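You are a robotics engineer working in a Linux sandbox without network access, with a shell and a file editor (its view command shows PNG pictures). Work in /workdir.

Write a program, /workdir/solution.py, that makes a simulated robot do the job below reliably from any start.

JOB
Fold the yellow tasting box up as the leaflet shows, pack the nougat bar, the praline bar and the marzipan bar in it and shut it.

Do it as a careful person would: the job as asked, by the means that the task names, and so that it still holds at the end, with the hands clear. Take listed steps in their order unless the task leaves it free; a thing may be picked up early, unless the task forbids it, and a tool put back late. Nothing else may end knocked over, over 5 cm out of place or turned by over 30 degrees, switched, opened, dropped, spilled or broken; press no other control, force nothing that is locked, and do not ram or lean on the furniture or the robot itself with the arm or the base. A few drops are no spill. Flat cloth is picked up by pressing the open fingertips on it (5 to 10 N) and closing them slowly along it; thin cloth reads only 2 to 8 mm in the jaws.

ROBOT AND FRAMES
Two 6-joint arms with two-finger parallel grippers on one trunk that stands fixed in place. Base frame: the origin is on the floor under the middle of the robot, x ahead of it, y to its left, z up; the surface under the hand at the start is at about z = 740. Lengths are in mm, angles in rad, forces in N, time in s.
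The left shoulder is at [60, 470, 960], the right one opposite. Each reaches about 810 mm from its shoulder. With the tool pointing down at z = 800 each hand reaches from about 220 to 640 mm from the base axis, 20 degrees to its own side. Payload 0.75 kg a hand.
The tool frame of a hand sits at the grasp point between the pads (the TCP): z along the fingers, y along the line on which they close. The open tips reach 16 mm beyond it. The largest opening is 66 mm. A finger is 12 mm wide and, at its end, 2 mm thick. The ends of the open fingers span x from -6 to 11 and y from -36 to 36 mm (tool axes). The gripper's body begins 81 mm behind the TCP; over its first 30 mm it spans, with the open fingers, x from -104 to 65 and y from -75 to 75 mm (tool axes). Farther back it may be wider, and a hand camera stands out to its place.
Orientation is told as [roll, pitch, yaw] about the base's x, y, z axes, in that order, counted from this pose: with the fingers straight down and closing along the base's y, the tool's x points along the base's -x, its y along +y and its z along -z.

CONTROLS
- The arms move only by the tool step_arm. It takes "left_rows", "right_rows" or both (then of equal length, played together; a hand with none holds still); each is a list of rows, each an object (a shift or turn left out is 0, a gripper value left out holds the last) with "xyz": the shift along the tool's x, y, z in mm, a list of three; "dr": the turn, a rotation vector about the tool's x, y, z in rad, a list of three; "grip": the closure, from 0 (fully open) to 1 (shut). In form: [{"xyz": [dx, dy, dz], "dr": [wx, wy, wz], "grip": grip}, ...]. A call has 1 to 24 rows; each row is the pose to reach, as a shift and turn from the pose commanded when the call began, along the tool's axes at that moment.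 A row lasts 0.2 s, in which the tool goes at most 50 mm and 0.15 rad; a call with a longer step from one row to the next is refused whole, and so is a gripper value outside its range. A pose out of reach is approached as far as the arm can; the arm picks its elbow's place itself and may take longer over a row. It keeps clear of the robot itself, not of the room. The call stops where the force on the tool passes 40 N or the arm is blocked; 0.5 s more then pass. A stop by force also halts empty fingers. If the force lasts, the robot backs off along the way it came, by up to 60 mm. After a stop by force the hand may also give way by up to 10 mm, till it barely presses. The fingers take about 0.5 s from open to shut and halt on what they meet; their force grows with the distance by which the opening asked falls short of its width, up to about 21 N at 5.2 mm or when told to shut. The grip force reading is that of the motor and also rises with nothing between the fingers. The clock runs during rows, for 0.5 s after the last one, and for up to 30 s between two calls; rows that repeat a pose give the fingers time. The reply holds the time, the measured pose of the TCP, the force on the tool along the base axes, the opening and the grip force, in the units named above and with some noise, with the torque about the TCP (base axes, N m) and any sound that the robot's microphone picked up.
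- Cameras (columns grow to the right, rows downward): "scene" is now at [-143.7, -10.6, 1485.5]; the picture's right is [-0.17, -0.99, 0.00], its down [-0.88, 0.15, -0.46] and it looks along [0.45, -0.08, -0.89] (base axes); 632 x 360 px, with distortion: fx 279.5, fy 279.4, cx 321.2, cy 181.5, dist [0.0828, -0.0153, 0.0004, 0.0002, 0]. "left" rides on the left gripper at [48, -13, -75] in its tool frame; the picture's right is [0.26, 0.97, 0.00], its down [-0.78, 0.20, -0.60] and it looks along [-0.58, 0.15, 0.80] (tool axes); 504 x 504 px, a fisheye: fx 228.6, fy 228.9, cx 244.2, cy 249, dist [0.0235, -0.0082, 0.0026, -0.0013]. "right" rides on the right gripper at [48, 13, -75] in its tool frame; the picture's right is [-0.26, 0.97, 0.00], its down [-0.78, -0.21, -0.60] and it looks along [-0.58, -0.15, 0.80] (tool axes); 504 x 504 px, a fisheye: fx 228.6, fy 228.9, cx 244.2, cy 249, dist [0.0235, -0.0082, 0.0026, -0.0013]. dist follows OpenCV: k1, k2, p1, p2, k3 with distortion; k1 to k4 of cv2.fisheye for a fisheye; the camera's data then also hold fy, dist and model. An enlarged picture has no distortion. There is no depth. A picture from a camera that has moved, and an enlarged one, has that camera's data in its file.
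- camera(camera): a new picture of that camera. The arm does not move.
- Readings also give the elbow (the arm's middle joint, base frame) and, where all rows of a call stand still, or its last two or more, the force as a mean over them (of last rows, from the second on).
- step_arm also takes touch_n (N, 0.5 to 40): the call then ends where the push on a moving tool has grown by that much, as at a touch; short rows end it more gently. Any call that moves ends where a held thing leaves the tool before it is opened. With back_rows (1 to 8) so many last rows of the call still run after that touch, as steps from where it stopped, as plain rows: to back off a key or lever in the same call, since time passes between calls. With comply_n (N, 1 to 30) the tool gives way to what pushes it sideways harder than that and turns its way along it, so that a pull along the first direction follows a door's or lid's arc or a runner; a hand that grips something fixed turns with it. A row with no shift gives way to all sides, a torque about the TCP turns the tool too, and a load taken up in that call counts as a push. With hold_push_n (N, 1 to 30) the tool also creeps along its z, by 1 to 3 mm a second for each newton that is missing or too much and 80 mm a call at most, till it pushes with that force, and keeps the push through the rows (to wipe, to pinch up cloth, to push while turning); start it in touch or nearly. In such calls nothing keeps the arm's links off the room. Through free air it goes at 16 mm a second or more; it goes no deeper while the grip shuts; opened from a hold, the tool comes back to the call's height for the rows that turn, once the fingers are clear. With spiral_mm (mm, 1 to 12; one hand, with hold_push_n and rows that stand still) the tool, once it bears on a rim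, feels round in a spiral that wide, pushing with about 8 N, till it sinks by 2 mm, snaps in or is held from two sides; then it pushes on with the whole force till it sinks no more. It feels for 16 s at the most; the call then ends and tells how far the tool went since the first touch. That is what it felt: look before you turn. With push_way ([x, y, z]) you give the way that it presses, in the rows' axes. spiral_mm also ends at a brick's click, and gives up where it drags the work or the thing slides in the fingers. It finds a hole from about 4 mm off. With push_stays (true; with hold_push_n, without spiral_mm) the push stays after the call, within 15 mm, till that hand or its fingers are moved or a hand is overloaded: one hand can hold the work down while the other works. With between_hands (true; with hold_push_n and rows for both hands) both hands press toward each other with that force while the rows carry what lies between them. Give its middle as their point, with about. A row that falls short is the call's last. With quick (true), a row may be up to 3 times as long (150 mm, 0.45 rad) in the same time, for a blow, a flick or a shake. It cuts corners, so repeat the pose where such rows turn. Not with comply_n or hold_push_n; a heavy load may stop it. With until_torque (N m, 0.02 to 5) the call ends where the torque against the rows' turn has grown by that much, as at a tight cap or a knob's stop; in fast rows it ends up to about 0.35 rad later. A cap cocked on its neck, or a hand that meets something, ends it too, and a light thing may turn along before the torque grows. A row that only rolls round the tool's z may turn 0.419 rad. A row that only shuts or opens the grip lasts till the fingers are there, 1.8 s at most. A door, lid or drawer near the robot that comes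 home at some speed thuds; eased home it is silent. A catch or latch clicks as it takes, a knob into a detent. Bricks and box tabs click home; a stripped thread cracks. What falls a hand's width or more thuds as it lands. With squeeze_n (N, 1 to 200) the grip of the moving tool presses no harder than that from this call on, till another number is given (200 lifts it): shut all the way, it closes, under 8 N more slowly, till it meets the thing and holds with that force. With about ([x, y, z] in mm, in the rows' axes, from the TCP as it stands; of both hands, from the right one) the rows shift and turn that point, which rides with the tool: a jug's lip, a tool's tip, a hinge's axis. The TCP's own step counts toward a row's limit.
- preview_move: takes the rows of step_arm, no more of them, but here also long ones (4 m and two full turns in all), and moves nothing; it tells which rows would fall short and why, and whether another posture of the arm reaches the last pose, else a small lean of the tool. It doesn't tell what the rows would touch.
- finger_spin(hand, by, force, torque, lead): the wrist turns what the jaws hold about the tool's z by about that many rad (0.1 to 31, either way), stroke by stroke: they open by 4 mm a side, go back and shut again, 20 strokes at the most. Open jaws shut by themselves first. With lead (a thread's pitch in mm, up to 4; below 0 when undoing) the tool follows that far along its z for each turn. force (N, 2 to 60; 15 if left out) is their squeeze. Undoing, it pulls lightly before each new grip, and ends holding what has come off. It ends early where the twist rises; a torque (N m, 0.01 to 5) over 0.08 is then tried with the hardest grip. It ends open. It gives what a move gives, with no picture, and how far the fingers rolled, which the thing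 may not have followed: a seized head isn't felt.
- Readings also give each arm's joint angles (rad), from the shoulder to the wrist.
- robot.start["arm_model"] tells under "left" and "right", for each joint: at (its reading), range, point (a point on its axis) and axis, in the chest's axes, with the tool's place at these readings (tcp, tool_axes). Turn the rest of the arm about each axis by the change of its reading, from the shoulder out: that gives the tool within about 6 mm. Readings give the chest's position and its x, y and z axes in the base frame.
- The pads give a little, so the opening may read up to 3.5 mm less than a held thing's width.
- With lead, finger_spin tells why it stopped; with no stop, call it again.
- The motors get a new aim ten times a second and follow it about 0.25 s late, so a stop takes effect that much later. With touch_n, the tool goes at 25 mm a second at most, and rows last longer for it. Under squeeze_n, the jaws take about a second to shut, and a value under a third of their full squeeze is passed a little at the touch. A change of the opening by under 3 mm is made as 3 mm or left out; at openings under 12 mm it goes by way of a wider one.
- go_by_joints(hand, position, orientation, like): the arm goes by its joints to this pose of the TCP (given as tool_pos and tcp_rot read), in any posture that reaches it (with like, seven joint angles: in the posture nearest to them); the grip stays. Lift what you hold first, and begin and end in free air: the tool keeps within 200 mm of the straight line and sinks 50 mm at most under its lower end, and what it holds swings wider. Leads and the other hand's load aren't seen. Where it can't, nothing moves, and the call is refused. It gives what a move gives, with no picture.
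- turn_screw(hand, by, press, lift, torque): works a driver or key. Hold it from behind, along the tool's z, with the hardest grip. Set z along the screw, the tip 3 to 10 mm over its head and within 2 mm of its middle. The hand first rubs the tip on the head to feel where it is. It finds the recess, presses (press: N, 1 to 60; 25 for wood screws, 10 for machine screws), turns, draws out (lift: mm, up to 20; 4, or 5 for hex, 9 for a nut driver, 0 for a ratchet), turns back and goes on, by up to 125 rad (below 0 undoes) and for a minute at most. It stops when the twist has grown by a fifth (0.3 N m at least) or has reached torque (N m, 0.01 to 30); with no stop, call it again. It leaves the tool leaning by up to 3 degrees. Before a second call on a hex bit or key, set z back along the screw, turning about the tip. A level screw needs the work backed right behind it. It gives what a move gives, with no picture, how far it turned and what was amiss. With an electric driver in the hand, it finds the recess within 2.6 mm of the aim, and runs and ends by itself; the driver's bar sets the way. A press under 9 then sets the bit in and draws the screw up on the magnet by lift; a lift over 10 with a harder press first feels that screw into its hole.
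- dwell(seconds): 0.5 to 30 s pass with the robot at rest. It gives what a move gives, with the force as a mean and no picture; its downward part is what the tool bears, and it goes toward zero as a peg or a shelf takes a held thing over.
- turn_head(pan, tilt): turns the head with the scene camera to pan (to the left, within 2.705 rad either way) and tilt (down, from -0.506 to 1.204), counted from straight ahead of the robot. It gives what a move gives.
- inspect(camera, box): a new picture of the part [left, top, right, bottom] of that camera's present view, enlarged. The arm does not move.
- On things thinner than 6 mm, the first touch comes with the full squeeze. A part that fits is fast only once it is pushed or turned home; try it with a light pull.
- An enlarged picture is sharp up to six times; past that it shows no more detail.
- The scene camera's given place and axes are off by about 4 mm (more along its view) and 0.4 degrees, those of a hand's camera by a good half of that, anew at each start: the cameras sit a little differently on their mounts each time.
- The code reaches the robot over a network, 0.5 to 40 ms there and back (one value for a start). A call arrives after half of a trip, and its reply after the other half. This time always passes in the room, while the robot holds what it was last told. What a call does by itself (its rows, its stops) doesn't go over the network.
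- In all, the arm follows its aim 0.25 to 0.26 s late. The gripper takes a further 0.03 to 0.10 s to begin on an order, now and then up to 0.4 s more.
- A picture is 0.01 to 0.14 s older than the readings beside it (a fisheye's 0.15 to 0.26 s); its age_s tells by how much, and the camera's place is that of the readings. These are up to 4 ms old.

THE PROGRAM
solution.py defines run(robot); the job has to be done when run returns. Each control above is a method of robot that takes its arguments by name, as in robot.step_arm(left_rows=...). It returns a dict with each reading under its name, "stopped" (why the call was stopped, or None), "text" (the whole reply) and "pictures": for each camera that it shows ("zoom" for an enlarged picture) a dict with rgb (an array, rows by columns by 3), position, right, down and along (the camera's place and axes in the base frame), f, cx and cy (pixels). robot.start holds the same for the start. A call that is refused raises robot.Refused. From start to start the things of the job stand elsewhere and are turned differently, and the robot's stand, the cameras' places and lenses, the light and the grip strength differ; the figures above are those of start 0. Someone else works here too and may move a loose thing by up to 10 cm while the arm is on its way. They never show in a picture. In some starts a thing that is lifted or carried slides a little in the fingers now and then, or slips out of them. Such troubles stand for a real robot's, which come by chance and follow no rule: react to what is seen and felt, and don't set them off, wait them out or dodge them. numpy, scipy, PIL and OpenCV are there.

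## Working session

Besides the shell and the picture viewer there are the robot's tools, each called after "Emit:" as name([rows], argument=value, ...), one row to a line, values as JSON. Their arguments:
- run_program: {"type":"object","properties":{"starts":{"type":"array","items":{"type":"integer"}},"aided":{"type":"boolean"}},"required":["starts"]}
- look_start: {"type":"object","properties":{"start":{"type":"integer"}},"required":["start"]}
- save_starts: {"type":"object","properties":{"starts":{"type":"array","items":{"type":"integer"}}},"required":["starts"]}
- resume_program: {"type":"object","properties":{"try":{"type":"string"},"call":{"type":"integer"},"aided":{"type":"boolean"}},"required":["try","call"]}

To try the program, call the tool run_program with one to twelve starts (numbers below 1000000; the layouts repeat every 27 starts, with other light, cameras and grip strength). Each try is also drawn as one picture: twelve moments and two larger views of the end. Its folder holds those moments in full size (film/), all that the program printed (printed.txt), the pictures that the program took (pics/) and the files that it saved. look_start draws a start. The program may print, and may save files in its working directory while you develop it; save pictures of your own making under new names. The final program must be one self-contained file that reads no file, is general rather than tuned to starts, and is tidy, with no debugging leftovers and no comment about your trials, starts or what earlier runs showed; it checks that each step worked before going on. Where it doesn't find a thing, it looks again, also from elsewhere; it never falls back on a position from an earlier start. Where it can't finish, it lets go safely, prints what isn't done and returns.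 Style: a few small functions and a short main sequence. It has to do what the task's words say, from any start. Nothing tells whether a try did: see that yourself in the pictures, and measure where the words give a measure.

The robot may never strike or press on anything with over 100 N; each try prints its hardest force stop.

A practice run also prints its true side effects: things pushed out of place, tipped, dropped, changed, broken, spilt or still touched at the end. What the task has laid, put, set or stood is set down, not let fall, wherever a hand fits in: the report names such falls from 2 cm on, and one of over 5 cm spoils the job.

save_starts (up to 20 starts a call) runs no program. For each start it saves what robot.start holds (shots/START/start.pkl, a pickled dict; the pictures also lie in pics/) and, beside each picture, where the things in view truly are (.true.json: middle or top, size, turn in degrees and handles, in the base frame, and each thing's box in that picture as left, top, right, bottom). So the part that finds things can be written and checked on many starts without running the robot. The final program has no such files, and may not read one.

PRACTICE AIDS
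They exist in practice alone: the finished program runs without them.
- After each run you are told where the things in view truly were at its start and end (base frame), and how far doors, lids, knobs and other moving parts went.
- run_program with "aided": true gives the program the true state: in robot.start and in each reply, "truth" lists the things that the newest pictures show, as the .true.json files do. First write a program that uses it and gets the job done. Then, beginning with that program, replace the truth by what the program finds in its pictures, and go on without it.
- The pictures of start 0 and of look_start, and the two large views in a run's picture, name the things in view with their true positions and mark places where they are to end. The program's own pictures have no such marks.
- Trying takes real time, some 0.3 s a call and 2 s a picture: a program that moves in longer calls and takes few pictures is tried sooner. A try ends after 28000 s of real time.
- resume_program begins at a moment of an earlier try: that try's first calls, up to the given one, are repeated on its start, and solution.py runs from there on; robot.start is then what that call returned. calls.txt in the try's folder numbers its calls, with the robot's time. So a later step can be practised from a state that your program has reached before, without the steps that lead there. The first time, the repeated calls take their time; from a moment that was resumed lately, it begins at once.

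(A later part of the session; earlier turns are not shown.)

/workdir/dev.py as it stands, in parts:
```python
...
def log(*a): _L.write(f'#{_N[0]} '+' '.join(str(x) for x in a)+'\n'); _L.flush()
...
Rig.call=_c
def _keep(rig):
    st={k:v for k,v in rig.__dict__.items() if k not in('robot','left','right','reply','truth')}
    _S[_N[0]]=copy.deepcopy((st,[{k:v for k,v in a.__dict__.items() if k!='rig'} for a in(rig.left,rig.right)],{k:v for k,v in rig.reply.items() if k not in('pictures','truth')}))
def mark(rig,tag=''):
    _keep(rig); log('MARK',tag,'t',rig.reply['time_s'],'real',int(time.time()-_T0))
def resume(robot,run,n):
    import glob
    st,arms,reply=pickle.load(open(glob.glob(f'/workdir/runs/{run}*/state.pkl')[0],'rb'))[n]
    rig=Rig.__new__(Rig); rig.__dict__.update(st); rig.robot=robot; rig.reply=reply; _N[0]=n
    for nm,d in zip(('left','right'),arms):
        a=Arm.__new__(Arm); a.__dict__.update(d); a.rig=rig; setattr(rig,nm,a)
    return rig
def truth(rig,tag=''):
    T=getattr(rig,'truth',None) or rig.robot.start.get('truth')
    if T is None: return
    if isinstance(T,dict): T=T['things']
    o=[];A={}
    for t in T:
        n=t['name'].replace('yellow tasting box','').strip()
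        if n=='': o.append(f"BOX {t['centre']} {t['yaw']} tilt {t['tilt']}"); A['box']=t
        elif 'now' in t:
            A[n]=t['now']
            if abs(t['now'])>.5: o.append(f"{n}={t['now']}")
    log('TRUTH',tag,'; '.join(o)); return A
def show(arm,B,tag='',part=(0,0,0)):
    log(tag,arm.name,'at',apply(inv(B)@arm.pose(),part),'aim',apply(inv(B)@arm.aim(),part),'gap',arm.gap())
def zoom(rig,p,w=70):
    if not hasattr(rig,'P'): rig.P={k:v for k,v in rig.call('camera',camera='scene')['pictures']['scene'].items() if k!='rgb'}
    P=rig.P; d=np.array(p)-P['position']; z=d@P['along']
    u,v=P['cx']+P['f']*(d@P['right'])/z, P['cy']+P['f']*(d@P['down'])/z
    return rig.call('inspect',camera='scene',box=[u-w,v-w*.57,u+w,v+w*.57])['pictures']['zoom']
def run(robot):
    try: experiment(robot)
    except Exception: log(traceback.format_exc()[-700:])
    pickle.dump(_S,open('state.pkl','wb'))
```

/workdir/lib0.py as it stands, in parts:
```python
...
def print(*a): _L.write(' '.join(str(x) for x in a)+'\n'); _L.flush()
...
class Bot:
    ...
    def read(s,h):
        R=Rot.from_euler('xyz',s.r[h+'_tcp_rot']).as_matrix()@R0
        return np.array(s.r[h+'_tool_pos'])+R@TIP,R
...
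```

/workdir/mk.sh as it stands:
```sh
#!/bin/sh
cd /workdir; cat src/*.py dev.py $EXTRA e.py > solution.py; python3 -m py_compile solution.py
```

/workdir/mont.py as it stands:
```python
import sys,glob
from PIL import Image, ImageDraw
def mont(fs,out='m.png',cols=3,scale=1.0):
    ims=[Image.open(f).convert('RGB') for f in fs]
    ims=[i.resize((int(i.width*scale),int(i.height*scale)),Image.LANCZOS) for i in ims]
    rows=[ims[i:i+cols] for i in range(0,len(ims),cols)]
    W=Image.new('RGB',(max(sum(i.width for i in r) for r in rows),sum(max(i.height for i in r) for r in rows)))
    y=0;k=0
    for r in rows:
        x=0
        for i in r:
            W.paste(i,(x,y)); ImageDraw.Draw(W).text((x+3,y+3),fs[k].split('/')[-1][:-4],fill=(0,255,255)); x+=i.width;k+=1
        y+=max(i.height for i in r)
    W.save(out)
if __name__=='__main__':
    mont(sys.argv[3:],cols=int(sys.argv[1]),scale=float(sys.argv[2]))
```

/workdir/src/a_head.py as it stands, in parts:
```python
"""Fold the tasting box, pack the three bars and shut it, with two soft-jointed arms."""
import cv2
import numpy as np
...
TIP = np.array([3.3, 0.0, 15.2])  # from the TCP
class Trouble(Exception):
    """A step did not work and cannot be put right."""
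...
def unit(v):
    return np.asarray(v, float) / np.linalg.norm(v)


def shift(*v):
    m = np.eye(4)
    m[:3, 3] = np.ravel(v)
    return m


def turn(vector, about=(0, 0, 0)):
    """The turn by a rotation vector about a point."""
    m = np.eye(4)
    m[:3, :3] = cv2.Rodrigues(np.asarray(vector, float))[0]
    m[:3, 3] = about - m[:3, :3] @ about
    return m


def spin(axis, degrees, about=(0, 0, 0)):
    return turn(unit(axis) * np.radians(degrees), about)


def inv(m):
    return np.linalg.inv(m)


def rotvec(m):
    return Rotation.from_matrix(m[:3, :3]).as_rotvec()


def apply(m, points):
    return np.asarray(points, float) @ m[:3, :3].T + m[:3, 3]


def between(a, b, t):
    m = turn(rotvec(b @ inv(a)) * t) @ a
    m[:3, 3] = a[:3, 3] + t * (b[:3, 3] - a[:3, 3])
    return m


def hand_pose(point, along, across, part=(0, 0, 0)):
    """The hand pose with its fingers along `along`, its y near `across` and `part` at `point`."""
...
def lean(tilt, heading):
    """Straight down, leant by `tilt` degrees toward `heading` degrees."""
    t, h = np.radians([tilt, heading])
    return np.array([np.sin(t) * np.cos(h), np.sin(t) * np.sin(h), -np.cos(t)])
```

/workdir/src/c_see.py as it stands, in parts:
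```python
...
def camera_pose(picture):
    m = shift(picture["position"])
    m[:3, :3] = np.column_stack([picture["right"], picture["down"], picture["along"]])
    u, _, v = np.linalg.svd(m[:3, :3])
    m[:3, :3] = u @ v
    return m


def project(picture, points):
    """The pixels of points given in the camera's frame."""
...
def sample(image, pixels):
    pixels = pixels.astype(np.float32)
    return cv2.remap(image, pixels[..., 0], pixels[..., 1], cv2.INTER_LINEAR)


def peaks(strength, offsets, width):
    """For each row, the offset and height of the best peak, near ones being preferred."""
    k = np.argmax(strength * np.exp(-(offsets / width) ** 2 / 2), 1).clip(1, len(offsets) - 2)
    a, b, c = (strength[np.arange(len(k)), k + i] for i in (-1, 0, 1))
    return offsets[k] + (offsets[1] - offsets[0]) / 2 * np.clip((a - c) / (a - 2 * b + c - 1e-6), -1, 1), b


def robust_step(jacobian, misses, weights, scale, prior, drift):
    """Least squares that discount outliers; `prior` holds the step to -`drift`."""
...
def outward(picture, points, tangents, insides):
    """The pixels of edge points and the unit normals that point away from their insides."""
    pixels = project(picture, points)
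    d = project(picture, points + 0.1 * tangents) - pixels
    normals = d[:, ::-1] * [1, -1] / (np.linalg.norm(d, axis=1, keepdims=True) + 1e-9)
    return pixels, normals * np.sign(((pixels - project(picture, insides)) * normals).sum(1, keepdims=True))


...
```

```bash
cd /workdir
cp -r src src_old1
cat > src/b_arm.py <<'EOF'


# ---------------------------------------------------------------- arms

LOW = np.array([-3.0, -1.75, 0.30, -2.95, 0.12, -2.95])
HIGH = np.array([3.0, 1.17, 3.05, 2.95, 2.10, 2.95])
STIFFNESS = np.array([43, 265, 227, 10, 37, 10]) * 1e3  # N mm a radian
# How far the command leads each joint against its friction, going forward and going back.
LEAD_FORWARD = np.array([3, 10, 11, 4, 4, 5]) * 1e-3
LEAD_BACK = np.array([-3, -32, -9, -4, -6, -5]) * 1e-3


def links(side, q):
    """The frames of the six joints and of the hand; side is 1 on the right, -1 on the left."""
    steps = (shift(60, -470 * side, 960) @ turn(Z * side * q[0]), turn(Y * q[1]),
             shift(60, 0, 300) @ turn(Y * q[2]), shift(0, 0, 300) @ turn(Z * side * q[3]),
             turn(Y * q[4]), turn(Z * side * q[5]), shift(200 * Z + TIP))
    frames = [steps[0]]
    for step in steps[1:]:
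        frames.append(frames[-1] @ step)
    return frames


def joint_axes(side, q):
    """The direction of each joint's axis and a point on it."""
    frames = links(side, q)[:6]
    return (np.array([m[:3, :3] @ a for m, a in zip(frames, (Z * side, Y, Y, Z * side, Y, Z * side))]),
            np.array([m[:3, 3] for m in frames]))


def jacobian(side, q, point):
    axes, pivots = joint_axes(side, q)
    return np.cross(axes, point - pivots).T


def solve(side, pose):
    """The joint angles for a hand pose, with the elbow up and the wrist bent forward."""
    w = apply(pose, -200 * Z - TIP) - [60, -470 * side, 960]
    upper, crook = np.hypot(60, 300), np.arctan2(60, 300)
    d = min(np.linalg.norm(w), upper + 299.9)
    waist = np.arctan2(w[1], w[0])
    shoulder = (np.arctan2(np.hypot(w[0], w[1]), w[2]) - crook
                - np.arccos((upper ** 2 + d ** 2 - 300 ** 2) / (2 * upper * d)))
    elbow = np.pi + crook - np.arccos((upper ** 2 + 300 ** 2 - d ** 2) / (600 * upper))
    m = inv(turn(Z * waist) @ turn(Y * (shoulder + elbow))) @ pose
    return np.array([side * waist, shoulder, elbow, side * np.arctan2(m[1, 2], m[0, 2]),
                     np.arccos(np.clip(m[2, 2], -1, 1)), side * np.arctan2(m[2, 1], -m[2, 0])])


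def leeway(q):
    """How far the joints are from the nearest of their limits."""
    return min((q - LOW).min(), (HIGH - q).min())


class Arm:
    """One arm. Goals are true hand poses; `error` is the joints' true angle less their reading.

    A path is a list of (joint goal, strain); the strain is the extra command that makes the soft
    joints push with a force.
    """

    def __init__(self, rig, name):
        self.rig, self.name, self.side = rig, name, 1 if name == "right" else -1
        self.error = np.zeros(6)
        self.take_readings()

    def take_readings(self):
        """At the start and after a stop the robot's command is the pose that it reads."""
        self.command, self.goal = self.read_pose(), self.read_joints()
        self.lead, self.strain = np.zeros(6), np.zeros(6)

    def read_pose(self):
        reply = self.rig.reply
        m = shift(reply[self.name + "_tool_pos"])
        m[:3, :3] = Rotation.from_euler("xyz", reply[self.name + "_tcp_rot"]).as_matrix() * [-1, 1, -1]
        return m @ shift(TIP)

    def read_joints(self):
        return solve(self.side, self.read_pose())

    def pose(self):
        """Where the hand is."""
        return links(self.side, self.read_joints() + self.error)[-1]

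    def aim(self):
        """Where the hand was last sent."""
        return links(self.side, self.goal + self.error)[-1]

    def gap(self):
        return self.rig.reply[self.name + "_finger_gap"]

    def line(self, poses, speed=80, forces=(0, 0, 0), part=(0, 0, 0)):
        """The path along straight lines through the poses, `part` pushing with a force at each."""
        path, a, start = [], self.aim(), self.strain
        for b, force in zip(poses, np.broadcast_to(forces, (len(poses), 3))):
            q = solve(self.side, b)
            end = force @ jacobian(self.side, q, apply(b, part)) / STIFFNESS
            length = np.linalg.norm(b[:3, 3] - a[:3, 3]) + 250 * np.abs(end - start).max()
            count = int(max(length / (0.2 * speed), np.linalg.norm(rotvec(b @ inv(a))) / min(0.11, speed / 600))) + 1
            for t in np.arange(1, count + 1) / count:
                path.append((solve(self.side, between(a, b, t)) - self.error, start + t * (end - start)))
            a, start = b, end
        return path

    def swing(self, pose):
        """The path on which the fingertips go straight to the pose and the wrist's joints turn evenly."""
        first, last = self.goal + self.error, solve(self.side, pose)
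        a, b = self.aim()[:3, 3], pose[:3, 3]
        count = int(max(np.linalg.norm(b - a) / 36, np.abs(last - first)[3:].sum() / 0.2)) + 1
        while True:
            joints = np.linspace(first, last, count + 1)
            for q, point in zip(joints, np.linspace(a, b, count + 1)):
                for _ in range(4):
                    tip = links(self.side, q)[-1][:3, 3]
                    j = jacobian(self.side, q, tip)[:, :3]
                    q[:3] += np.linalg.solve(j.T @ j + 400 * np.eye(3), j.T @ (point - tip))
            hands = [links(self.side, q)[-1] for q in joints]
            if max(np.linalg.norm(rotvec(n @ inv(m))) for m, n in zip(hands, hands[1:])) < 0.115:
                return [(q - self.error, np.zeros(6)) for q in joints[1:]]
            count += 1 + count // 8

    def commands(self, path):
        """The poses to command for a path, each joint led by its friction."""
        if min(leeway(q) for q, _ in path) < min(0, leeway(self.goal) - 0.01):
            raise Trouble(f"the {self.name} hand cannot reach there")
        poses = []
        for q, strain in path:
            step = q + strain - self.goal - self.strain
            share = np.clip(np.abs(step) / 0.002, 0, 1)
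            self.lead += share * (np.where(step > 0, LEAD_FORWARD, LEAD_BACK) - self.lead)
            self.goal, self.strain = q, strain
            poses.append(links(self.side, q + strain + self.lead)[-1])
        return poses

    def move(self, *poses, speed=80, forces=(0, 0, 0), part=(0, 0, 0), **options):
        return self.rig.play({self: self.line(poses, speed, forces, part)}, **options)

    def nudge(self, *v, **options):
        return self.move(shift(*v) @ self.aim(), **options)

    def travel(self, pose, **options):
        return self.rig.play({self: self.swing(pose)}, **options)

    def jaws(self, gap, **options):
        return self.rig.play({self: [(self.goal, self.strain)] * 3}, gap=gap, **options)


class Rig:
    """The robot with its latest readings."""

    def __init__(self, robot):
        self.robot, self.reply = robot, robot.start
        self.left, self.right = Arm(self, "left"), Arm(self, "right")

    def call(self, control, **arguments):
        reply = getattr(self.robot, control)(**arguments)
        if "left_tool_pos" in reply:
            self.reply = reply
        return reply

    def play(self, paths, gap=None, rest=0, **options):
        """Runs paths, one for each arm given, side by side."""
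        count = max(len(path) for path in paths.values()) + rest
        poses = {arm: arm.commands(path + path[-1:] * (count - len(path))) for arm, path in paths.items()}
        for first in range(0, count, 24):
            rows = {}
            for arm in poses:
                steps = [shift(TIP) @ inv(arm.command) @ m @ shift(-TIP) for m in poses[arm][first:first + 24]]
                rows[arm.name + "_rows"] = [dict(xyz=m[:3, 3].tolist(), dr=rotvec(m).tolist()) for m in steps]
                if gap is not None:
                    rows[arm.name + "_rows"][0]["grip"] = float(np.clip(1 - gap / 66, 0, 1))
                arm.command = poses[arm][first:first + 24][-1]
            reply = self.call("step_arm", **rows, **options)
            if reply["stopped"] or "out of reach" in reply["text"]:
                for arm in poses:
                    arm.take_readings()
                raise Trouble(f"a move fell short: {reply['stopped'] or 'out of reach'}")
        return reply
EOF
cat > src/d_box.py <<'EOF'


# ---------------------------------------------------------------- the box

# The box's frame lies on the table under the middle of the base, x to its right side and y to
# its lid. Each panel has its parent and its outline in the flat blank, counter-clockwise; the
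# outline's last two corners are the ends of its crease.
TABLE = 740.0
CARD = 3.0
PANELS = {
    "base": (None, [(-81.5, -61.5), (81.5, -61.5), (81.5, 61.5), (-81.5, 61.5)]),
    "front wall": ("base", [(-82.5, -98.5), (82.5, -98.5), (82.5, -61.5), (-82.5, -61.5)]),
    "wall top": ("front wall", [(-78.5, -104.8), (78.5, -104.8), (78.5, -98.5), (-78.5, -98.5)]),
    "inner wall": ("wall top", [(-75.5, -139.5), (-62.5, -139.5), (-61, -142.5), (-28.5, -142.5), (-27, -139.5),
                                (27, -139.5), (28.5, -142.5), (61, -142.5), (62.5, -139.5), (75.5, -139.5),
                                (78.5, -104.8), (-78.5, -104.8)]),
    "back wall": ("base", [(82.5, 99.7), (-82.5, 99.7), (-82.5, 61.5), (82.5, 61.5)]),
    "lid": ("back wall", [(77.5, 211.6), (-77.5, 211.6), (-77.5, 99.7), (77.5, 99.7)]),
    "lid flap": ("lid", [(60.5, 242), (-60.5, 242), (-72.5, 211.6), (72.5, 211.6)]),
    "right side": ("base", [(118.3, -58.3), (118.3, 59.3), (81.5, 59.3), (81.5, -58.3)]),
    "right front ear": ("right side", [(84, -104.8), (106, -104.8), (116, -85), (116, -58.3), (84, -58.3)]),
    "right back ear": ("right side", [(116, 84), (106.5, 103.5), (84, 103.5), (84, 59.3), (116, 59.3)]),
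    "right lid wing": ("lid", [(84, 108.3), (89.5, 111.5), (97.5, 121), (105.8, 137.5), (105.8, 195), (76, 206.5), (76, 105.5)]),
}
PANELS.update({name.replace("right", "left"): (parent.replace("right", "left"),
                                               [(-x, y) for x, y in outline[-3::-1] + outline[:-3:-1]])
               for name, (parent, outline) in PANELS.items() if "right" in name})
NAMES = list(PANELS)
SLOTS = [[(x, -56.5), (x, -52), (x + 36.5, -52), (x + 36.5, -56.5)] for x in (-63, 26.5)]


def crease(name):
    """The middle of a panel's crease in the flat blank, and the axis about which it folds up."""
    a, b = (np.array([x, y, CARD / 2]) for x, y in PANELS[name][1][-2:])
    return (a + b) / 2, unit(b - a)


def lineage(name):
    return [name] + lineage(PANELS[name][0]) if name else []


def edge_marks():
    """Points along all outlines: their places, directions, panels, and the crease each lies on, if any."""
    marks = []
    for name, outline in [(name, outline) for name, (_, outline) in PANELS.items()] + [("base", s) for s in SLOTS]:
        corners = np.column_stack([outline, np.full(len(outline), CARD / 2)])
        joined = [n for n in NAMES[1:] if name in (n, PANELS[n][0])]
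        for a, b in zip(corners, np.roll(corners, -1, 0)):
            count = int(np.linalg.norm(b - a) / 4)
            for t in (np.arange(count) + 0.5) / max(count, 1):
                p = a + t * (b - a)
                on = [n for n in joined if np.linalg.norm(np.cross(p - crease(n)[0], crease(n)[1])) < 2
                      and abs(unit(b - a) @ crease(n)[1]) > 0.99
                      and np.linalg.norm(p - crease(n)[0]) < np.linalg.norm(crease(n)[0][:2] - PANELS[n][1][-1]) + 2]
                marks.append((p, unit(b - a), NAMES.index(name), NAMES.index(on[0]) if on else 0))
    return [np.array(column) for column in zip(*marks)]


MARKS = edge_marks()
MOVES = np.array([[n in lineage(name) for n in NAMES[1:]] for name in NAMES])


class Box:
    """The box's pose and the angle of each crease in degrees, as far as they are known."""

    def __init__(self, pose):
        self.pose, self.angles = pose, dict.fromkeys(NAMES, 0.0)

    def frames(self):
        """For each panel, what takes its points from the flat blank to the robot's frame."""
        frames = {"base": self.pose}
        for name in NAMES[1:]:
            point, axis = crease(name)
            frames[name] = frames[PANELS[name][0]] @ spin(axis, self.angles[name], point)
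        return frames

    def visible_edges(self, eye):
        """The outline points of the faces turned to the eye: places, directions, insides, panels."""
        flat, directions, panels, creases = MARKS
        frames = np.array(list(self.frames().values()))
        turns = frames[panels, :3, :3]
        points = np.einsum("nij,nj->ni", turns, flat) + frames[panels, :3, 3]
        facing = ((eye - points) * turns[:, :, 2]).sum(1) / np.linalg.norm(eye - points, axis=1)
        points = points + np.sign(facing)[:, None] * turns[:, :, 2] * CARD / 2
        folded = np.array(list(self.angles.values()))[creases] > 50
        seen = (np.abs(facing) > 0.12) & ((creases == 0) | (folded & (facing < 0)))
        for i, (frame, (_, outline)) in enumerate(zip(frames, PANELS.values())):
            p, e = apply(inv(frame), points) - Z * CARD / 2, apply(inv(frame), eye) - Z * CARD / 2
            t = p[:, 2] / (p[:, 2] - e[2] + 1e-9)
            hit = p[:, :2] + t[:, None] * (e[:2] - p[:, :2])
            hull = cv2.convexHull(np.float32(outline))[:, 0]
            sides = np.roll(hull, -1, 0) - hull
            inside = ((hit[:, None, 1] - hull[:, 1]) * sides[:, 0] - (hit[:, None, 0] - hull[:, 0]) * sides[:, 1]
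                      > -np.linalg.norm(sides, axis=1)).all(1)
            seen &= ~(inside & (t > 0) & (t < 1) & (panels != i))
        tangents = np.einsum("nij,nj->ni", turns, directions)
        return points[seen], tangents[seen], (points + np.cross(turns[:, :, 2], tangents))[seen], panels[seen]


class View:
    """A picture made ready for finding the edges of yellow card."""

    def __init__(self, picture, pose):
        rgb = cv2.GaussianBlur(picture["rgb"].astype(np.float32), (0, 0), 0.7)
        self.picture, self.pose = picture, pose
        self.yellow = np.clip(np.log((np.minimum(rgb[..., 0], rgb[..., 1]) + 12) / (rgb[..., 2] + 12)), 0, 1.1)
        self.light = rgb.max(2)

    def match(self, box, reach):
        """For each outline point in view, how far outside of it the card ends in the picture."""
        points, tangents, insides, panels = box.visible_edges(self.pose[:3, 3])
        view = inv(self.pose)
        local = apply(view, points)
        pixels, normals = outward(self.picture, local, tangents @ view[:3, :3].T, apply(view, insides))
        height, width = self.light.shape
        shown = (np.abs(pixels - [width / 2, height / 2]) < [width / 2 - 4, height / 2 - 4]).all(1) & (local[:, 2] > 15)
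        if not shown.any():
            raise Trouble("the box is not in view")
        points, local, pixels, normals, panels = (a[shown] for a in (points, local, pixels, normals, panels))
        offsets = np.arange(-reach - 4, reach + 4.1, 0.5)
        line = pixels[:, None] + offsets[:, None] * normals[:, None]
        yellow, light = sample(self.yellow, line), sample(self.light, line)
        hidden = (light[:, 16:] < 0.45 * light[:, :-16]) & (light[:, 16:] < 75) & (yellow[:, 16:] < 0.25)
        drop = (yellow[:, 7:-9] - yellow[:, 9:-7]) * (yellow[:, 4:-12] > 0.55) * ~hidden
        misses, strength = peaks(drop, offsets[8:-8], reach)
        slopes = np.stack([((project(self.picture, local + 0.1 * e) - pixels) * normals).sum(1) * 10
                           for e in view[:3, :3].T], 1)
        return SimpleNamespace(points=points, panels=panels, pixels=pixels, slopes=slopes, misses=misses,
                               found=strength > 0.08, covered=(yellow.max(1) < 0.3) & (light.max(1) < 75))


def fit_box(view, box, arm=None, slip=4.0, bend=3.0, reaches=(20, 12, 8, 5, 3, 3)):
    """Refines the box's pose and angles, and the errors of the arm that bears the camera.

    `slip` tells in mm how far the box may have slid, `bend` in degrees how far a crease may be off.
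    """
    spread = np.r_[slip, slip, np.radians(slip / 3), np.radians(np.broadcast_to(bend, len(NAMES) - 1)), [0.015] * 6]
    prior, total = np.diag(4 / spread ** 2), np.zeros(len(spread))
    for reach in reaches:
        m, frames = view.match(box, reach), box.frames()
        axes = [Z] + [frames[n][:3, :3] @ crease(n)[1] for n in NAMES[1:]]
        pivots = [box.pose[:3, 3]] + [apply(frames[n], crease(n)[0]) for n in NAMES[1:]]
        joints, points = joint_axes(arm.side, arm.read_joints() + arm.error) if arm else np.zeros((2, 6, 3))
        turns = (np.cross(np.r_[axes, -joints], m.points[:, None] - np.r_[pivots, points]) * m.slopes[:, None]).sum(2)
        turns[:, 1:-6] *= MOVES[m.panels]
        step, _, information = robust_step(np.c_[m.slopes[:, :2], turns], m.misses, 1.0 * m.found,
                                           max(reach / 3, 0.8), prior * max(1, reach / 4) ** 2, total)
        total += step
        box.pose = shift(*step[:2], 0) @ turn(Z * step[2], box.pose[:3, 3]) @ box.pose
        for name, change in zip(NAMES[1:], np.degrees(step[3:-6])):
            box.angles[name] += change
        if arm:
            arm.error = arm.error + step[-6:]
            view.pose = arm.pose() @ arm.mount
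    m = view.match(box, 3)
    m.good = m.found & (np.abs(m.misses) < 1.5)
    m.doubt = np.sqrt(np.diag(np.linalg.inv(information + prior)))
    return m
EOF
sed -i 's/^import cv2$/from types import SimpleNamespace\n\nimport cv2/' src/a_head.py
cat > lib.py <<'EOF'
import glob,json,pickle,sys,copy,time
for _f in sorted(glob.glob('/workdir/src/*.py')): exec(compile(open(_f).read(),_f,'exec'))
np.set_printoptions(precision=1,suppress=True,linewidth=200)
def load(f):
    P=json.load(open(f+'.json')); P['rgb']=cv2.imread(f+'.png')[:,:,::-1].copy(); return P
def draw(view,m,s=1):
    im=cv2.resize(view.picture['rgb'],None,fx=s,fy=s)
    for p,g in zip(m.pixels,m.good): cv2.circle(im,tuple(int(round(v)) for v in (p+.5)*s-.5),1,(0,0,255) if g else (255,0,0),-1)
    return im
def save(ims,cols=2,name='m.png'):
    h=max(i.shape[0] for i in ims); w=max(i.shape[1] for i in ims)
    ims=[np.pad(i,((0,h-i.shape[0]),(0,w-i.shape[1]),(0,0))) for i in ims]; ims+=[ims[0]*0]*(-len(ims)%cols)
    cv2.imwrite(name,np.vstack([np.hstack(ims[i:i+cols]) for i in range(0,len(ims),cols)])[:,:,::-1])
def ang(box): return {k:round(v,1) for k,v in box.angles.items() if abs(v)>1.5}
def where(m): return np.array([m[0,3],m[1,3],np.degrees(np.arctan2(m[1,0],m[0,0]))])
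class FakeRig:
    def __init__(s,run,n):
        st,arms,s.reply=pickle.load(open(glob.glob(f'/workdir/runs/{run}*/state.pkl')[0],'rb'))[n]
        s.__dict__.update(st)
        for nm,d in zip(('left','right'),arms):
            a=Arm.__new__(Arm); a.__dict__.update(d); a.rig=s; setattr(s,nm,a)
EOF
cat > t.py <<'EOF'
from lib import *
ims=[]
for pic,n,guess in (('104_zoom',0,60),('091_zoom',0,90),('103_right',85,62),('101_right',83,135)):
    P=load('runs/019_start9/pics/'+pic); box=Box(shift(422,-18,740)@spin(Z,-95)); box.angles['right side']=guess; box.angles['left side']=10
    arm=FakeRig('019',n).right if n else None
    v=View(P,arm.pose()@arm.mount if arm else camera_pose(P)); t=time.time()
    m=fit_box(v,box,arm,bend=[10 if 'side' in k else 3 for k in NAMES[1:]]); print(pic,where(box.pose),ang(box),m.good.sum(),len(m.good),round(time.time()-t,2))
    ims.append(draw(v,m))
save(ims)
EOF
python3 t.py
```

```text
104_zoom [428.  -12.6 -94.2] {'right side': np.float64(69.8), 'right front ear': np.float64(-4.6), 'right back ear': np.float64(-3.3), 'left side': np.float64(8.3)} 185 322 0.03
091_zoom [424.6 -16.  -94.5] {'right side': np.float64(90.0), 'left side': np.float64(9.2)} 109 225 0.05
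103_right [423.5 -17.  -94.5] {'right side': np.float64(70.9), 'right front ear': np.float64(-4.8), 'right back ear': np.float64(-3.2), 'right lid wing': np.float64(-2.6), 'left side': np.float64(12.5)} 299 383 0.08
101_right [423.6 -16.7 -94.3] {'right side': np.float64(136.9), 'right back ear': np.float64(-3.2), 'left side': np.float64(12.4)} 275 385 0.04
```

View /workdir/m.png

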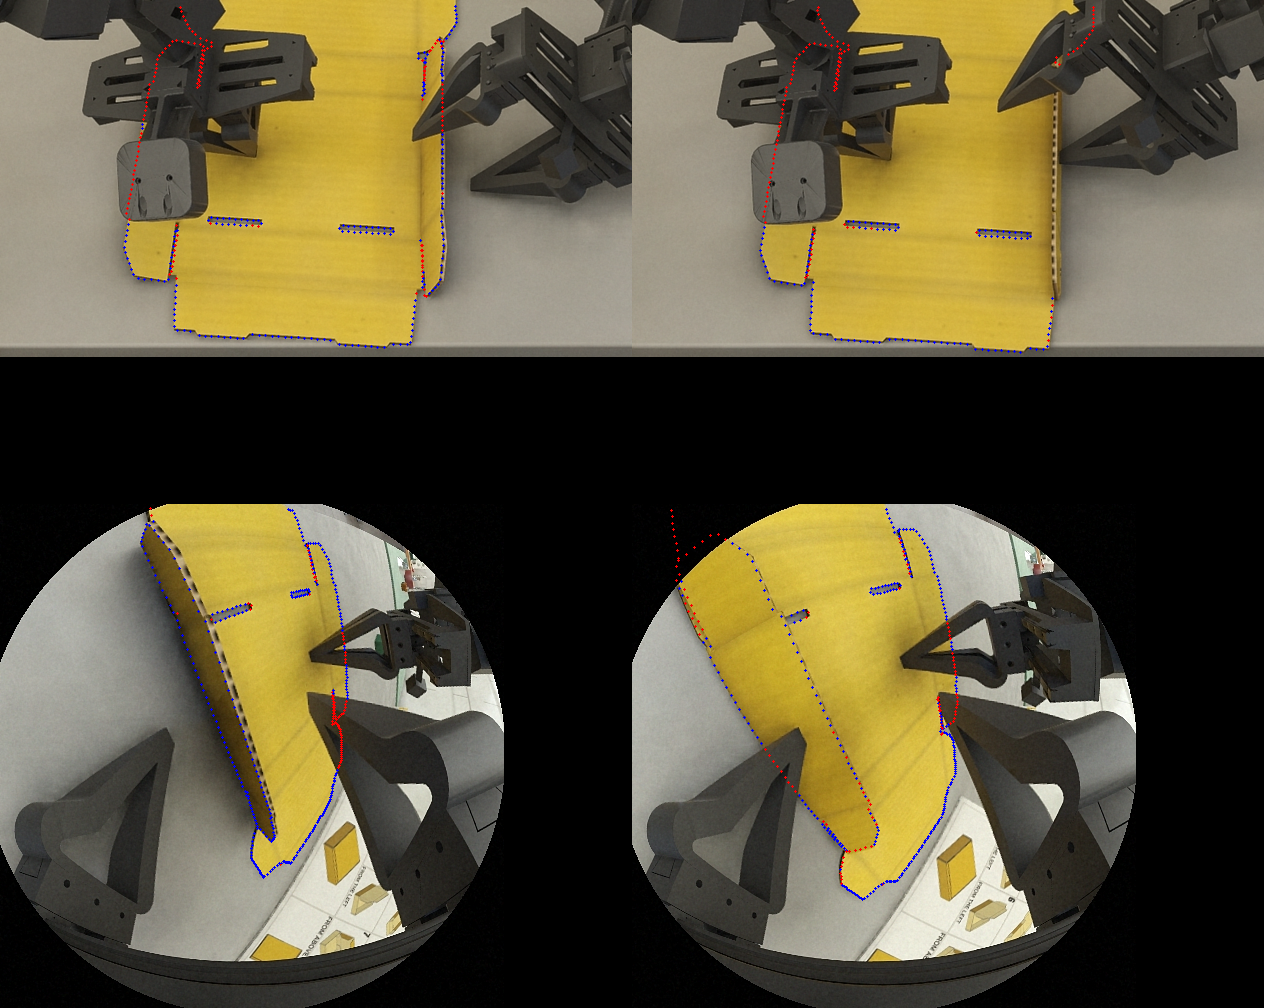

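```bash
cd /workdir
python3 - <<'EOF'
s=open('dev.py').read()
s=s.replace("a.rig=rig; setattr(rig,nm,a)","a.rig=rig; setattr(rig,nm,a); a.__dict__.setdefault('strain',np.zeros(6))")
s=s.replace("def _keep(rig):\n    st={k:v for k,v in rig.__dict__.items() if k not in('robot','left','right','reply','truth')}","def _keep(rig):\n    st={k:v for k,v in rig.__dict__.items() if k not in('robot','left','right','reply','truth','view')}\n    if isinstance(st.get('box'),Box): st['box']=dict(st['box'].__dict__)")
s=s.replace("rig.robot=robot; rig.reply=reply; _N[0]=n","rig.robot=robot; rig.reply=reply; _N[0]=n\n    if isinstance(st.get('box'),dict): rig.box=Box.__new__(Box); rig.box.__dict__.update(st['box'])")
s=s.replace("o.append(f\"{n}={t['now']}\")","o.append(f\"{short(n)}={t['now']:.0f}\")").replace("abs(t['now'])>.5","abs(t['now'])>1.5")
s=s.replace("o.append(f\"BOX {t['centre']} {t['yaw']} tilt {t['tilt']}\")","o.append(f\"{t['centre'][0]:.0f},{t['centre'][1]:.0f},{t['yaw']:.0f}\"+(f\" tilt {t['tilt']}\" if t['tilt'] else ''))")
s=s.replace("log('TRUTH',tag,'; '.join(o))","log('  TRUE',tag,' '.join(o))")
s=s.replace("log(traceback.format_exc()[-700:])","log(' | '.join(l.strip() for l in traceback.format_exc().split('\\n') if l.strip() and not set(l.strip())<=set('~^'))[-500:])")
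s+='''
def short(n): return {'right side':'RS','left side':'LS','lid':'lid','lid flap':'flap'}.get(n) or ''.join(w[0] for w in n.split()).upper()
def state(box): return f"{box.pose[0,3]:.0f},{box.pose[1,3]:.0f},{np.degrees(np.arctan2(box.pose[1,0],box.pose[0,0])):.0f} "+' '.join(f'{short(k)}={v:.0f}' for k,v in box.angles.items() if abs(v)>3)
def overlay(view,m):
    im=view.picture['rgb'].copy()
    for p,g in zip(m.pixels,m.good): cv2.circle(im,tuple(int(round(v)) for v in p),1,(0,0,255) if g else (255,0,0),-1)
    cv2.imwrite(f'v{_N[0]:03d}.jpg',im[:,:,::-1])
def adopt(rig):
    A=truth(rig)
    for k,v in A.items():
        if k in rig.box.angles: rig.box.angles[k]=v
'''
open('dev.py','w').write(s)
s=open('lib.py').read()
s=s.replace("s.__dict__.update(st)\n","s.__dict__.update(st)\n        if isinstance(st.get('box'),dict): s.box=Box.__new__(Box); s.box.__dict__.update(st['box'])\n")
open('lib.py','w').write(s)
EOF
cat > x.py <<'EOF'
def look(arm,slip=6,bend=3,cheat=True):
    rig=arm.rig; P=rig.call('camera',camera=arm.name)['pictures'][arm.name]
    if cheat: adopt(rig)
    a=arm.pose(); v=View(P,a@arm.mount); m=fit_box(v,rig.box,arm,slip,bend,(30,20,12,8,5,3,3)); overlay(v,m)
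    log('look',arm.name,m.good.sum(),'/',len(m.good),state(rig.box),'hand moved',arm.pose()[:3,3]-a[:3,3]); return m
def see(rig,tag='',w=60,up=20):
    P=zoom(rig,apply(rig.box.pose,[0,20,up]),w); return truth(rig,tag)
def hold(arm,x,y,tilt=22,force=10,heading=None,z=2):
    rig=arm.rig; s=arm.side
    H=lambda z:rig.box.pose@hand_pose([x,y,z],lean(tilt,90+90*s if heading is None else heading),-X)
    arm.travel(H(65),gap=0,rest=1); look(arm); arm.move(H(12),H(z),speed=80); arm.move(H(z),forces=[0,0,-force]); show(arm,rig.box.pose,'hold')
def rise(arm,z=75,gap=None):
    a=arm.aim(); arm.move(a,shift(0,0,max(0,TABLE+z-a[2,3]))@a,speed=120,gap=gap)
def fold_side(arm):
    rig=arm.rig; s=arm.side; F=[0,-33.5*s,0]; name=arm.name+' side'
    H=lambda x,z:rig.box.pose@hand_pose([s*x,0,z],lean(50,90+90*s),-X,F)
    arm.travel(H(135,50),gap=66); arm.move(H(130,12),rest=1); look(arm)
    arm.move(H(128,1),H(110,1),forces=[0,0,-1],part=F,speed=50); show(arm,rig.box.pose,'under',F)
    an=np.radians([20,45,70,95,120,140]); R=rig.box.pose[:3,:3]
    arm.move(*[H(81.5+27*np.cos(a)+1.5*np.sin(a),1.5+27*np.sin(a)-1.5*np.cos(a)) for a in an],forces=[R@[-s*np.sin(a),0,np.cos(a)]*f for a,f in zip(an,(1,1.5,2,2,2.5,3))],part=F,rest=10)
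    show(arm,rig.box.pose,'over',F); see(rig,'over')
    arm.move(H(72,32),H(92,45),H(110,60)); see(rig,'free')
def fold_ear(arm,end):
    rig=arm.rig; s=arm.side; side=arm.name+' side'; name=f"{arm.name} {'front' if end<0 else 'back'} ear"; g=44
    def H(y,z,x=98,gap=g): return rig.box.frames()[side]@hand_pose([s*x,end*y,z-gap/2],-s*X,s*Z)
    arm.travel(H(88,-12,150),gap=g,rest=1); look(arm)
    arm.move(H(88,-12),H(88,10),H(78,28),H(60,33),H(42,26),H(30,18),speed=70); show(arm,rig.box.frames()[side],'swept'); see(rig,'swept')
    arm.move(H(28,6,gap=6),speed=20,gap=0,squeeze_n=8,rest=8); show(arm,rig.box.frames()[side],'pinched'); see(rig,'pinched')
    arm.jaws(30); arm.move(H(28,20,150,30)); rig.box.angles[name]=85; see(rig,'free')
EOF
cat > e.py <<'EOF'
def experiment(robot):
    rig=resume(robot,'019',85); L,R=rig.left,rig.right
    rig.box=Box(shift(424,-16,740)@spin(Z,-94)); rig.box.angles.update({'right side':72,'left side':12})
    look(R); R.nudge(0,-10,60)
    mark(rig,'ears'); fold_ear(R,-1); mark(rig); fold_ear(R,1); mark(rig)
    rise(L); L.travel(rig.box.pose@hand_pose([-150,0,80],lean(30,0),-X)); hold(R,35,0); fold_side(L); mark(rig,'left side')
EOF
EXTRA="x.py" ./mk.sh; cat > last.sh <<'EOF'
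#!/bin/sh
cd /workdir; r=$(ls -d runs/* | tail -1); cat $r/log.txt; ls $r/pics $r | grep -E 'zoom.png|^v.*jpg' | tr '\n' ' '
EOF
chmod +x last.sh
```

```text
(no output)
```

Emit:
resume_program(try="019_start9", call=85, aided=true)

```text
start 9: the program ran to its end; ended at 136 s after 35 calls; force stops 0; side effects: tasting is still touched; picture: runs/021_start9/film.png
truly, at the start (base frame, mm): yellow tasting box middle [389.0, -120.0, 741.0], turned -88.0 degrees; nougat bar middle [434.0, -333.0, 750.0], turned 38.0 degrees; yellow tasting box inside top [391.0, -120.0, 743.0], turned -88.0 degrees; praline bar middle [618.0, -309.0, 750.0], turned 114.0 degrees; marzipan bar middle [544.0, 343.0, 750.0], turned -80.0 degrees; yellow tasting box left front ear middle [305.0, -23.0, 741.0], turned to 0.0 degrees (shut 90.0, open 0.0); yellow tasting box right side middle [393.0, -220.0, 741.0], turned to 0.0 degrees (shut 90.0, open 0.0); yellow tasting box left side middle [386.0, -20.0, 741.0], turned to 0.0 degrees (shut 90.0, open 0.0); yellow tasting box right back ear middle [472.0, -217.0, 741.0], turned to 0.0 degrees (shut 90.0, open 0.0); yellow tasting box right front ear middle [312.0, -222.0, 741.0], turned to 0.0 degrees (shut 90.0, open 0.0); yellow tasting box wall top middle [287.0, -123.0, 741.0], turned to -0.0 degrees (shut 90.0, open 0.0); yellow tasting box front wall middle [309.0, -123.0, 741.0], turned to -0.0 degrees (shut 90.0, open 0.0); yellow tasting box inner wall middle [266.0, -124.0, 741.0], turned to -0.0 degrees (shut 90.0, open 0.0); yellow tasting box right lid wing middle [550.0, -205.0, 741.0], turned to 0.0 degrees (shut 90.0, open 0.0); yellow tasting box left back ear middle [465.0, -17.0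, 741.0], turned to 0.0 degrees (shut 90.0, open 0.0); yellow tasting box back wall middle [470.0, -117.0, 741.0], turned to -0.0 degrees (shut 90.0, open 0.0)
truly, at the end (base frame, mm): yellow tasting box middle [417.0, -9.0, 741.0], turned -103.0 degrees; nougat bar middle [434.0, -333.0, 750.0], turned 38.0 degrees; yellow tasting box inside top [419.0, -9.0, 743.0], turned -103.0 degrees; praline bar middle [618.0, -309.0, 750.0], turned 114.0 degrees; marzipan bar middle [544.0, 343.0, 750.0], turned -80.0 degrees; yellow tasting box right side middle [398.0, -94.0, 759.0], turned to 72.3 degrees (shut 90.0, open 0.0); yellow tasting box right back ear middle [470.0, -93.0, 764.0], turned to 53.5 degrees (shut 90.0, open 0.0); yellow tasting box left side middle [436.0, 75.0, 760.0], turned to 76.0 degrees (shut 90.0, open 0.0); yellow tasting box back wall middle [495.0, -26.0, 742.0], turned to 0.1 degrees (shut 90.0, open 0.0); yellow tasting box right front ear middle [319.0, -75.0, 759.0], turned to 2.4 degrees (shut 90.0, open 0.0); yellow tasting box front wall middle [339.0, 9.0, 742.0], turned to 0.2 degrees (shut 90.0, open 0.0); yellow tasting box left back ear middle [514.0, 58.0, 759.0], turned to -0.3 degrees (shut 90.0, open 0.0); yellow tasting box left front ear middle [357.0, 93.0, 759.0], turned to -0.3 degrees (shut 90.0, open 0.0); yellow tasting box wall top middle [317.0, 14.0, 742.0], turned to 0.0 degrees (shut 90.0, open 0.0); yellow tasting box inner wall middle [296.0, 19.0, 742.0], turned to 0.4 degrees (shut 90.0, open 0.0); yellow tasting box lid middle [568.0, -43.0, 742.0], turned to -0.1 degrees (shut 90.0, open 0.0)
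truly, parts that move: yellow tasting box left front ear turns from 90 (shut) to 0 (open) degrees: 0 at the start, -12.6 to 0.1 on the way, -0.3 at the end; yellow tasting box right side turns from 90 (shut) to 0 (open) degrees: 0 at the start, 0 to 96.2 on the way, 72.3 at the end; yellow tasting box left side turns from 90 (shut) to 0 (open) degrees: 0 at the start, 0 to 140.1 on the way, 76 at the end; yellow tasting box right back ear turns from 90 (shut) to 0 (open) degrees: 0 at the start, -4.7 to 100.9 on the way, 53.5 at the end; yellow tasting box right front ear turns from 90 (shut) to 0 (open) degrees: 0 at the start, -4.7 to 2.5 on the way, 2.4 at the end; yellow tasting box wall top turns from 90 (shut) to 0 (open) degrees: -0 at the start, -0 to -0 on the way, 0 at the end; yellow tasting box front wall turns from 90 (shut) to 0 (open) degrees: -0 at the start, -0 to 0.5 on the way, 0.2 at the end; yellow tasting box inner wall turns from 90 (shut) to 0 (open) degrees: -0 at the start, -0 to 0.4 on the way, 0.4 at the end
```

```bash
/workdir/last.sh
```

```text
#86   TRUE  424,-16,-94 RS=72 LS=12 RFE=-5 RBE=-5
#86 look right 298 / 379 424,-16,-95 RS=71 RFE=-5 RBE=-4 LS=13 hand moved [-0.8 -0.   0.8]
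#87 MARK ears t 90.7 real 2
#89   TRUE  424,-16,-94 LS=12 RFE=-5 RS=72 RBE=-5
#89 look right 194 / 333 422,-17,-94 RS=72 RFE=-5 RBE=-3 LS=12 hand moved [ 1.1 -0.   0.8]
#90 swept right at [ 97.9 -29.   -6.7] aim [ 98. -30.  -4.] gap 43.9
#91   TRUE swept 442,-1,-91 RFE=2 RS=88 LS=12 RBE=-5
#92 pinched right at [ 97.  -27.4   2.8] aim [ 98. -28.   3.] gap 0.0
#93   TRUE pinched 442,-1,-91 RFE=2 RS=72 LS=12 RBE=-5
#96   TRUE free 442,-1,-91 LS=12 RFE=2 RS=72 RBE=-5
#96 MARK  t 102.6 real 23
#98   TRUE  442,-1,-91 LS=12 RBE=-5 RS=72 RFE=2
#98 look right 129 / 259 432,-5,-92 RS=72 LS=11 hand moved [-5.8 -5.5 -2.4]
#99 swept right at [110.2  58.  -22. ] aim [98. 30. -4.] gap 43.1
#100   TRUE swept 425,-10,-101 RBE=36 LS=12 RS=96 BW=-2
#101 pinched right at [102.   38.2  -0.8] aim [98. 28.  3.] gap 0.0
#102   TRUE pinched 421,-7,-103 RBE=101 RS=92 LS=12
#105   TRUE free 421,-7,-103 RBE=54 LS=12 RS=72 RFE=2
#105 MARK  t 113.3 real 43
#110   TRUE  420,-4,-103 RBE=54 RS=72 LS=12 RFE=2
#110 look right 161 / 340 419,-9,-102 RS=71 RBE=53 LS=13 hand moved [4.1 4.1 3. ]
#112 hold right at [37.9  2.9  5.3] aim [35.  0.  2.] gap 0.0
#115   TRUE  418,-7,-103 RS=72 LS=12 RBE=54 RFE=2
#115 look left 240 / 348 419,-8,-103 RS=72 RBE=54 LS=11 hand moved [ 3.6 -0.1  0.4]
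#116 under left at [-114.5    2.7    3.6] aim [-110.   -0.    1.] gap 65.9
#117 over left at [-60.2  -3.5  22.5] aim [-61.8  -0.   20. ] gap 66.0
#118   TRUE over 417,-9,-103 RS=72 LS=140 RBE=54 LBE=-12 LFE=-13 RFE=2
#120   TRUE free 417,-9,-103 RS=72 RBE=54 LS=76 RFE=2
#120 MARK left side t 136.0 real 72
v086.jpg v089.jpg v098.jpg v110.jpg v115.jpg 113_zoom.png 115_zoom.png 119_zoom.png 123_zoom.png 126_zoom.png 129_zoom.png 144_zoom.png 147_zoom.png 
```

```bash
cd /workdir && r=runs/021_start9; python3 mont.py 3 0.75 $r/v089.jpg $r/pics/113_zoom.png $r/pics/115_zoom.png $r/v098.jpg $r/pics/123_zoom.png $r/pics/126_zoom.png
```

```text
(no output)
```

View /workdir/m.png

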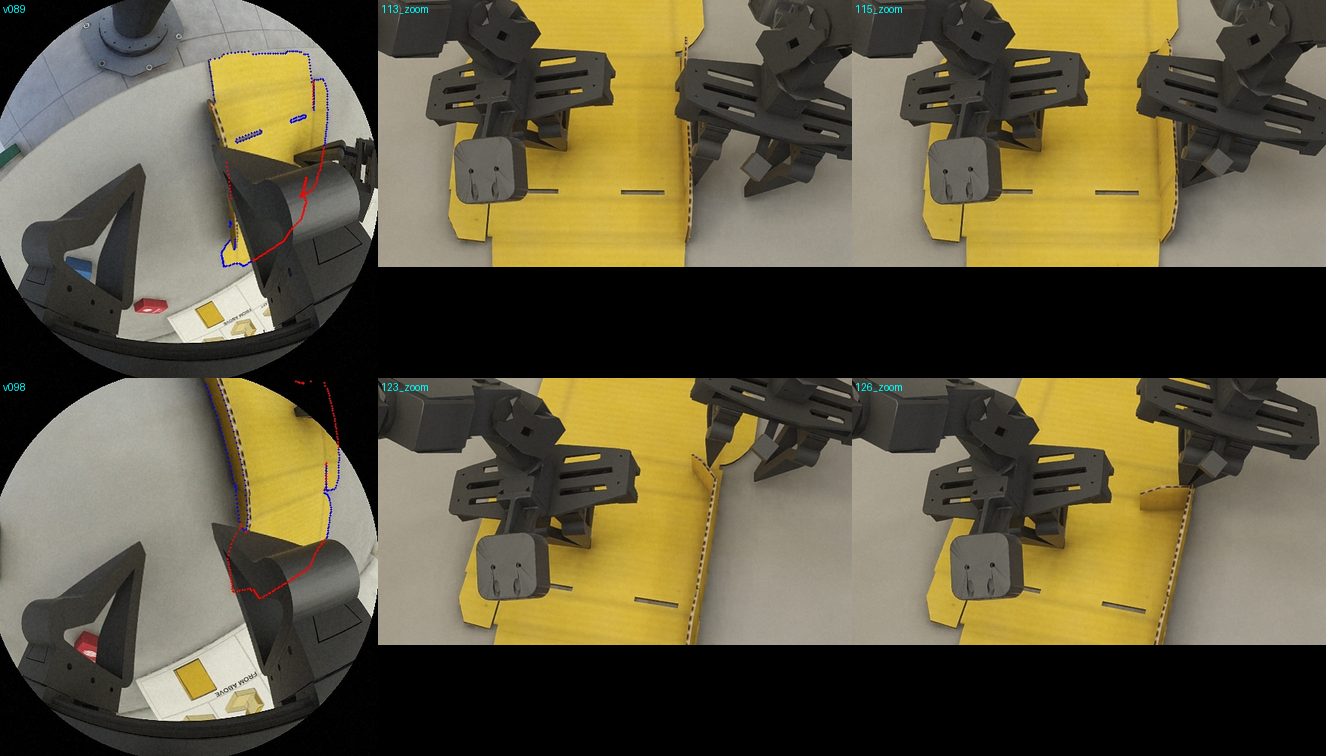

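```bash
cd /workdir && cat > t.py <<'EOF'
from lib import *
for n in (87,89,90,92,98,99,101,112,116,117):
    r=FakeRig('021',n); o=[]
    for a in (r.left,r.right):
        q=a.read_joints(); J=jacobian(a.side,q,a.read_pose()[:3,3]).T/STIFFNESS[:,None]
        F=np.linalg.lstsq(J,a.goal+a.strain-q,rcond=None)[0]
        o+=[a.name[0],a.pose()[:3,3],'F',F,'read',-np.array(r.reply[a.name+'_ft_force'])]
    print(n,*o)
EOF
python3 t.py
```

```text
87 l [428.7  18.7 745.8] F [  1.4  -2.6 -11.1] read [  4.4  -9.7 -12.1] r [ 406. -117.  830.] F [-0.2 -0.   0.3] read [-8.1 -6.1  6.5]
89 l [428.7  18.7 745.8] F [  1.4  -2.6 -11.1] read [  5.2  -9.6 -12.3] r [ 326.6 -147.3  795.4] F [-0.9 -0.1  3.7] read [-8.7 -6.5  5.9]
90 l [433.2  20.1 745.9] F [  0.3  -1.7 -10.2] read [ 0.6 -6.8 -9.3] r [ 386.2 -109.2  754.6] F [0.1 0.6 0.1] read [ 9.3  7.9 -3.2]
92 l [432.8  19.8 745.9] F [  0.2  -1.6 -10. ] read [  1.1  -7.1 -10.1] r [ 388.5 -100.   756.6] F [0.4 0.6 1.7] read [ 6.2  5.2 -3.8]
98 l [432.4  19.7 745.7] F [ 0.2 -1.5 -9.9] read [  1.7  -7.7 -11.2] r [ 501.4 -160.3  794.1] F [-0.7 -0.4  1.3] read [11.9  6.5 -0.7]
99 l [421.1  12.6 746.1] F [  2.1  -2.1 -10.4] read [  7.4  -5.9 -16.4] r [ 485.  -120.5  761.6] F [-2.2  3.2 -6.2] read [-23.6   1.1   0.4]
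101 l [421.3  12.8 745.9] F [  2.1  -2.1 -10.3] read [  6.   -4.1 -10.7] r [466.1 -97.  760.3] F [-0.3  1.5 -0.8] read [-1.8  3.8 -4.9]
112 l [436.1 143.6 821.9] F [ 0.1 -0.1 -2.3] read [-11.4   6.4   4.6] r [413.9 -46.8 745.3] F [ 0.7  2.3 -9. ] read [-11.6 -12.2 -15. ]
116 l [443.1  82.2 769.4] F [-0.1 -1.3 -2.8] read [ 8.  -7.6 -6.1] r [413.3 -47.5 745.1] F [ 0.6  2.3 -8.6] read [-10.6 -12.  -16.2]
117 l [424.6  30.6 788.2] F [-0.7 -1.1 -1.5] read [  7.8 -14.1  -9.2] r [412.9 -48.7 745.1] F [ 0.7  2.4 -9.1] read [ -6.9  -6.4 -19.1]
```

```bash
cd /workdir && cat > e.py <<'EOF'
def experiment(robot):
    rig=resume(robot,'021',89); L,R=rig.left,rig.right; arm=R; s=1; end=-1; g=44; side='right side'
    look(R)
    def H(y,z,x=98,gap=g): return rig.box.frames()[side]@hand_pose([s*x,end*y,z-gap/2],-s*X,s*Z)
    for p in ((88,-12),(88,0),(88,10),(84,20),(78,28),(60,33)):
        arm.move(H(*p),speed=50); show(arm,rig.box.frames()[side],p,[0,22,0]); see(rig,w=32)
EOF
EXTRA="x.py" ./mk.sh
```

```text
(no output)
```

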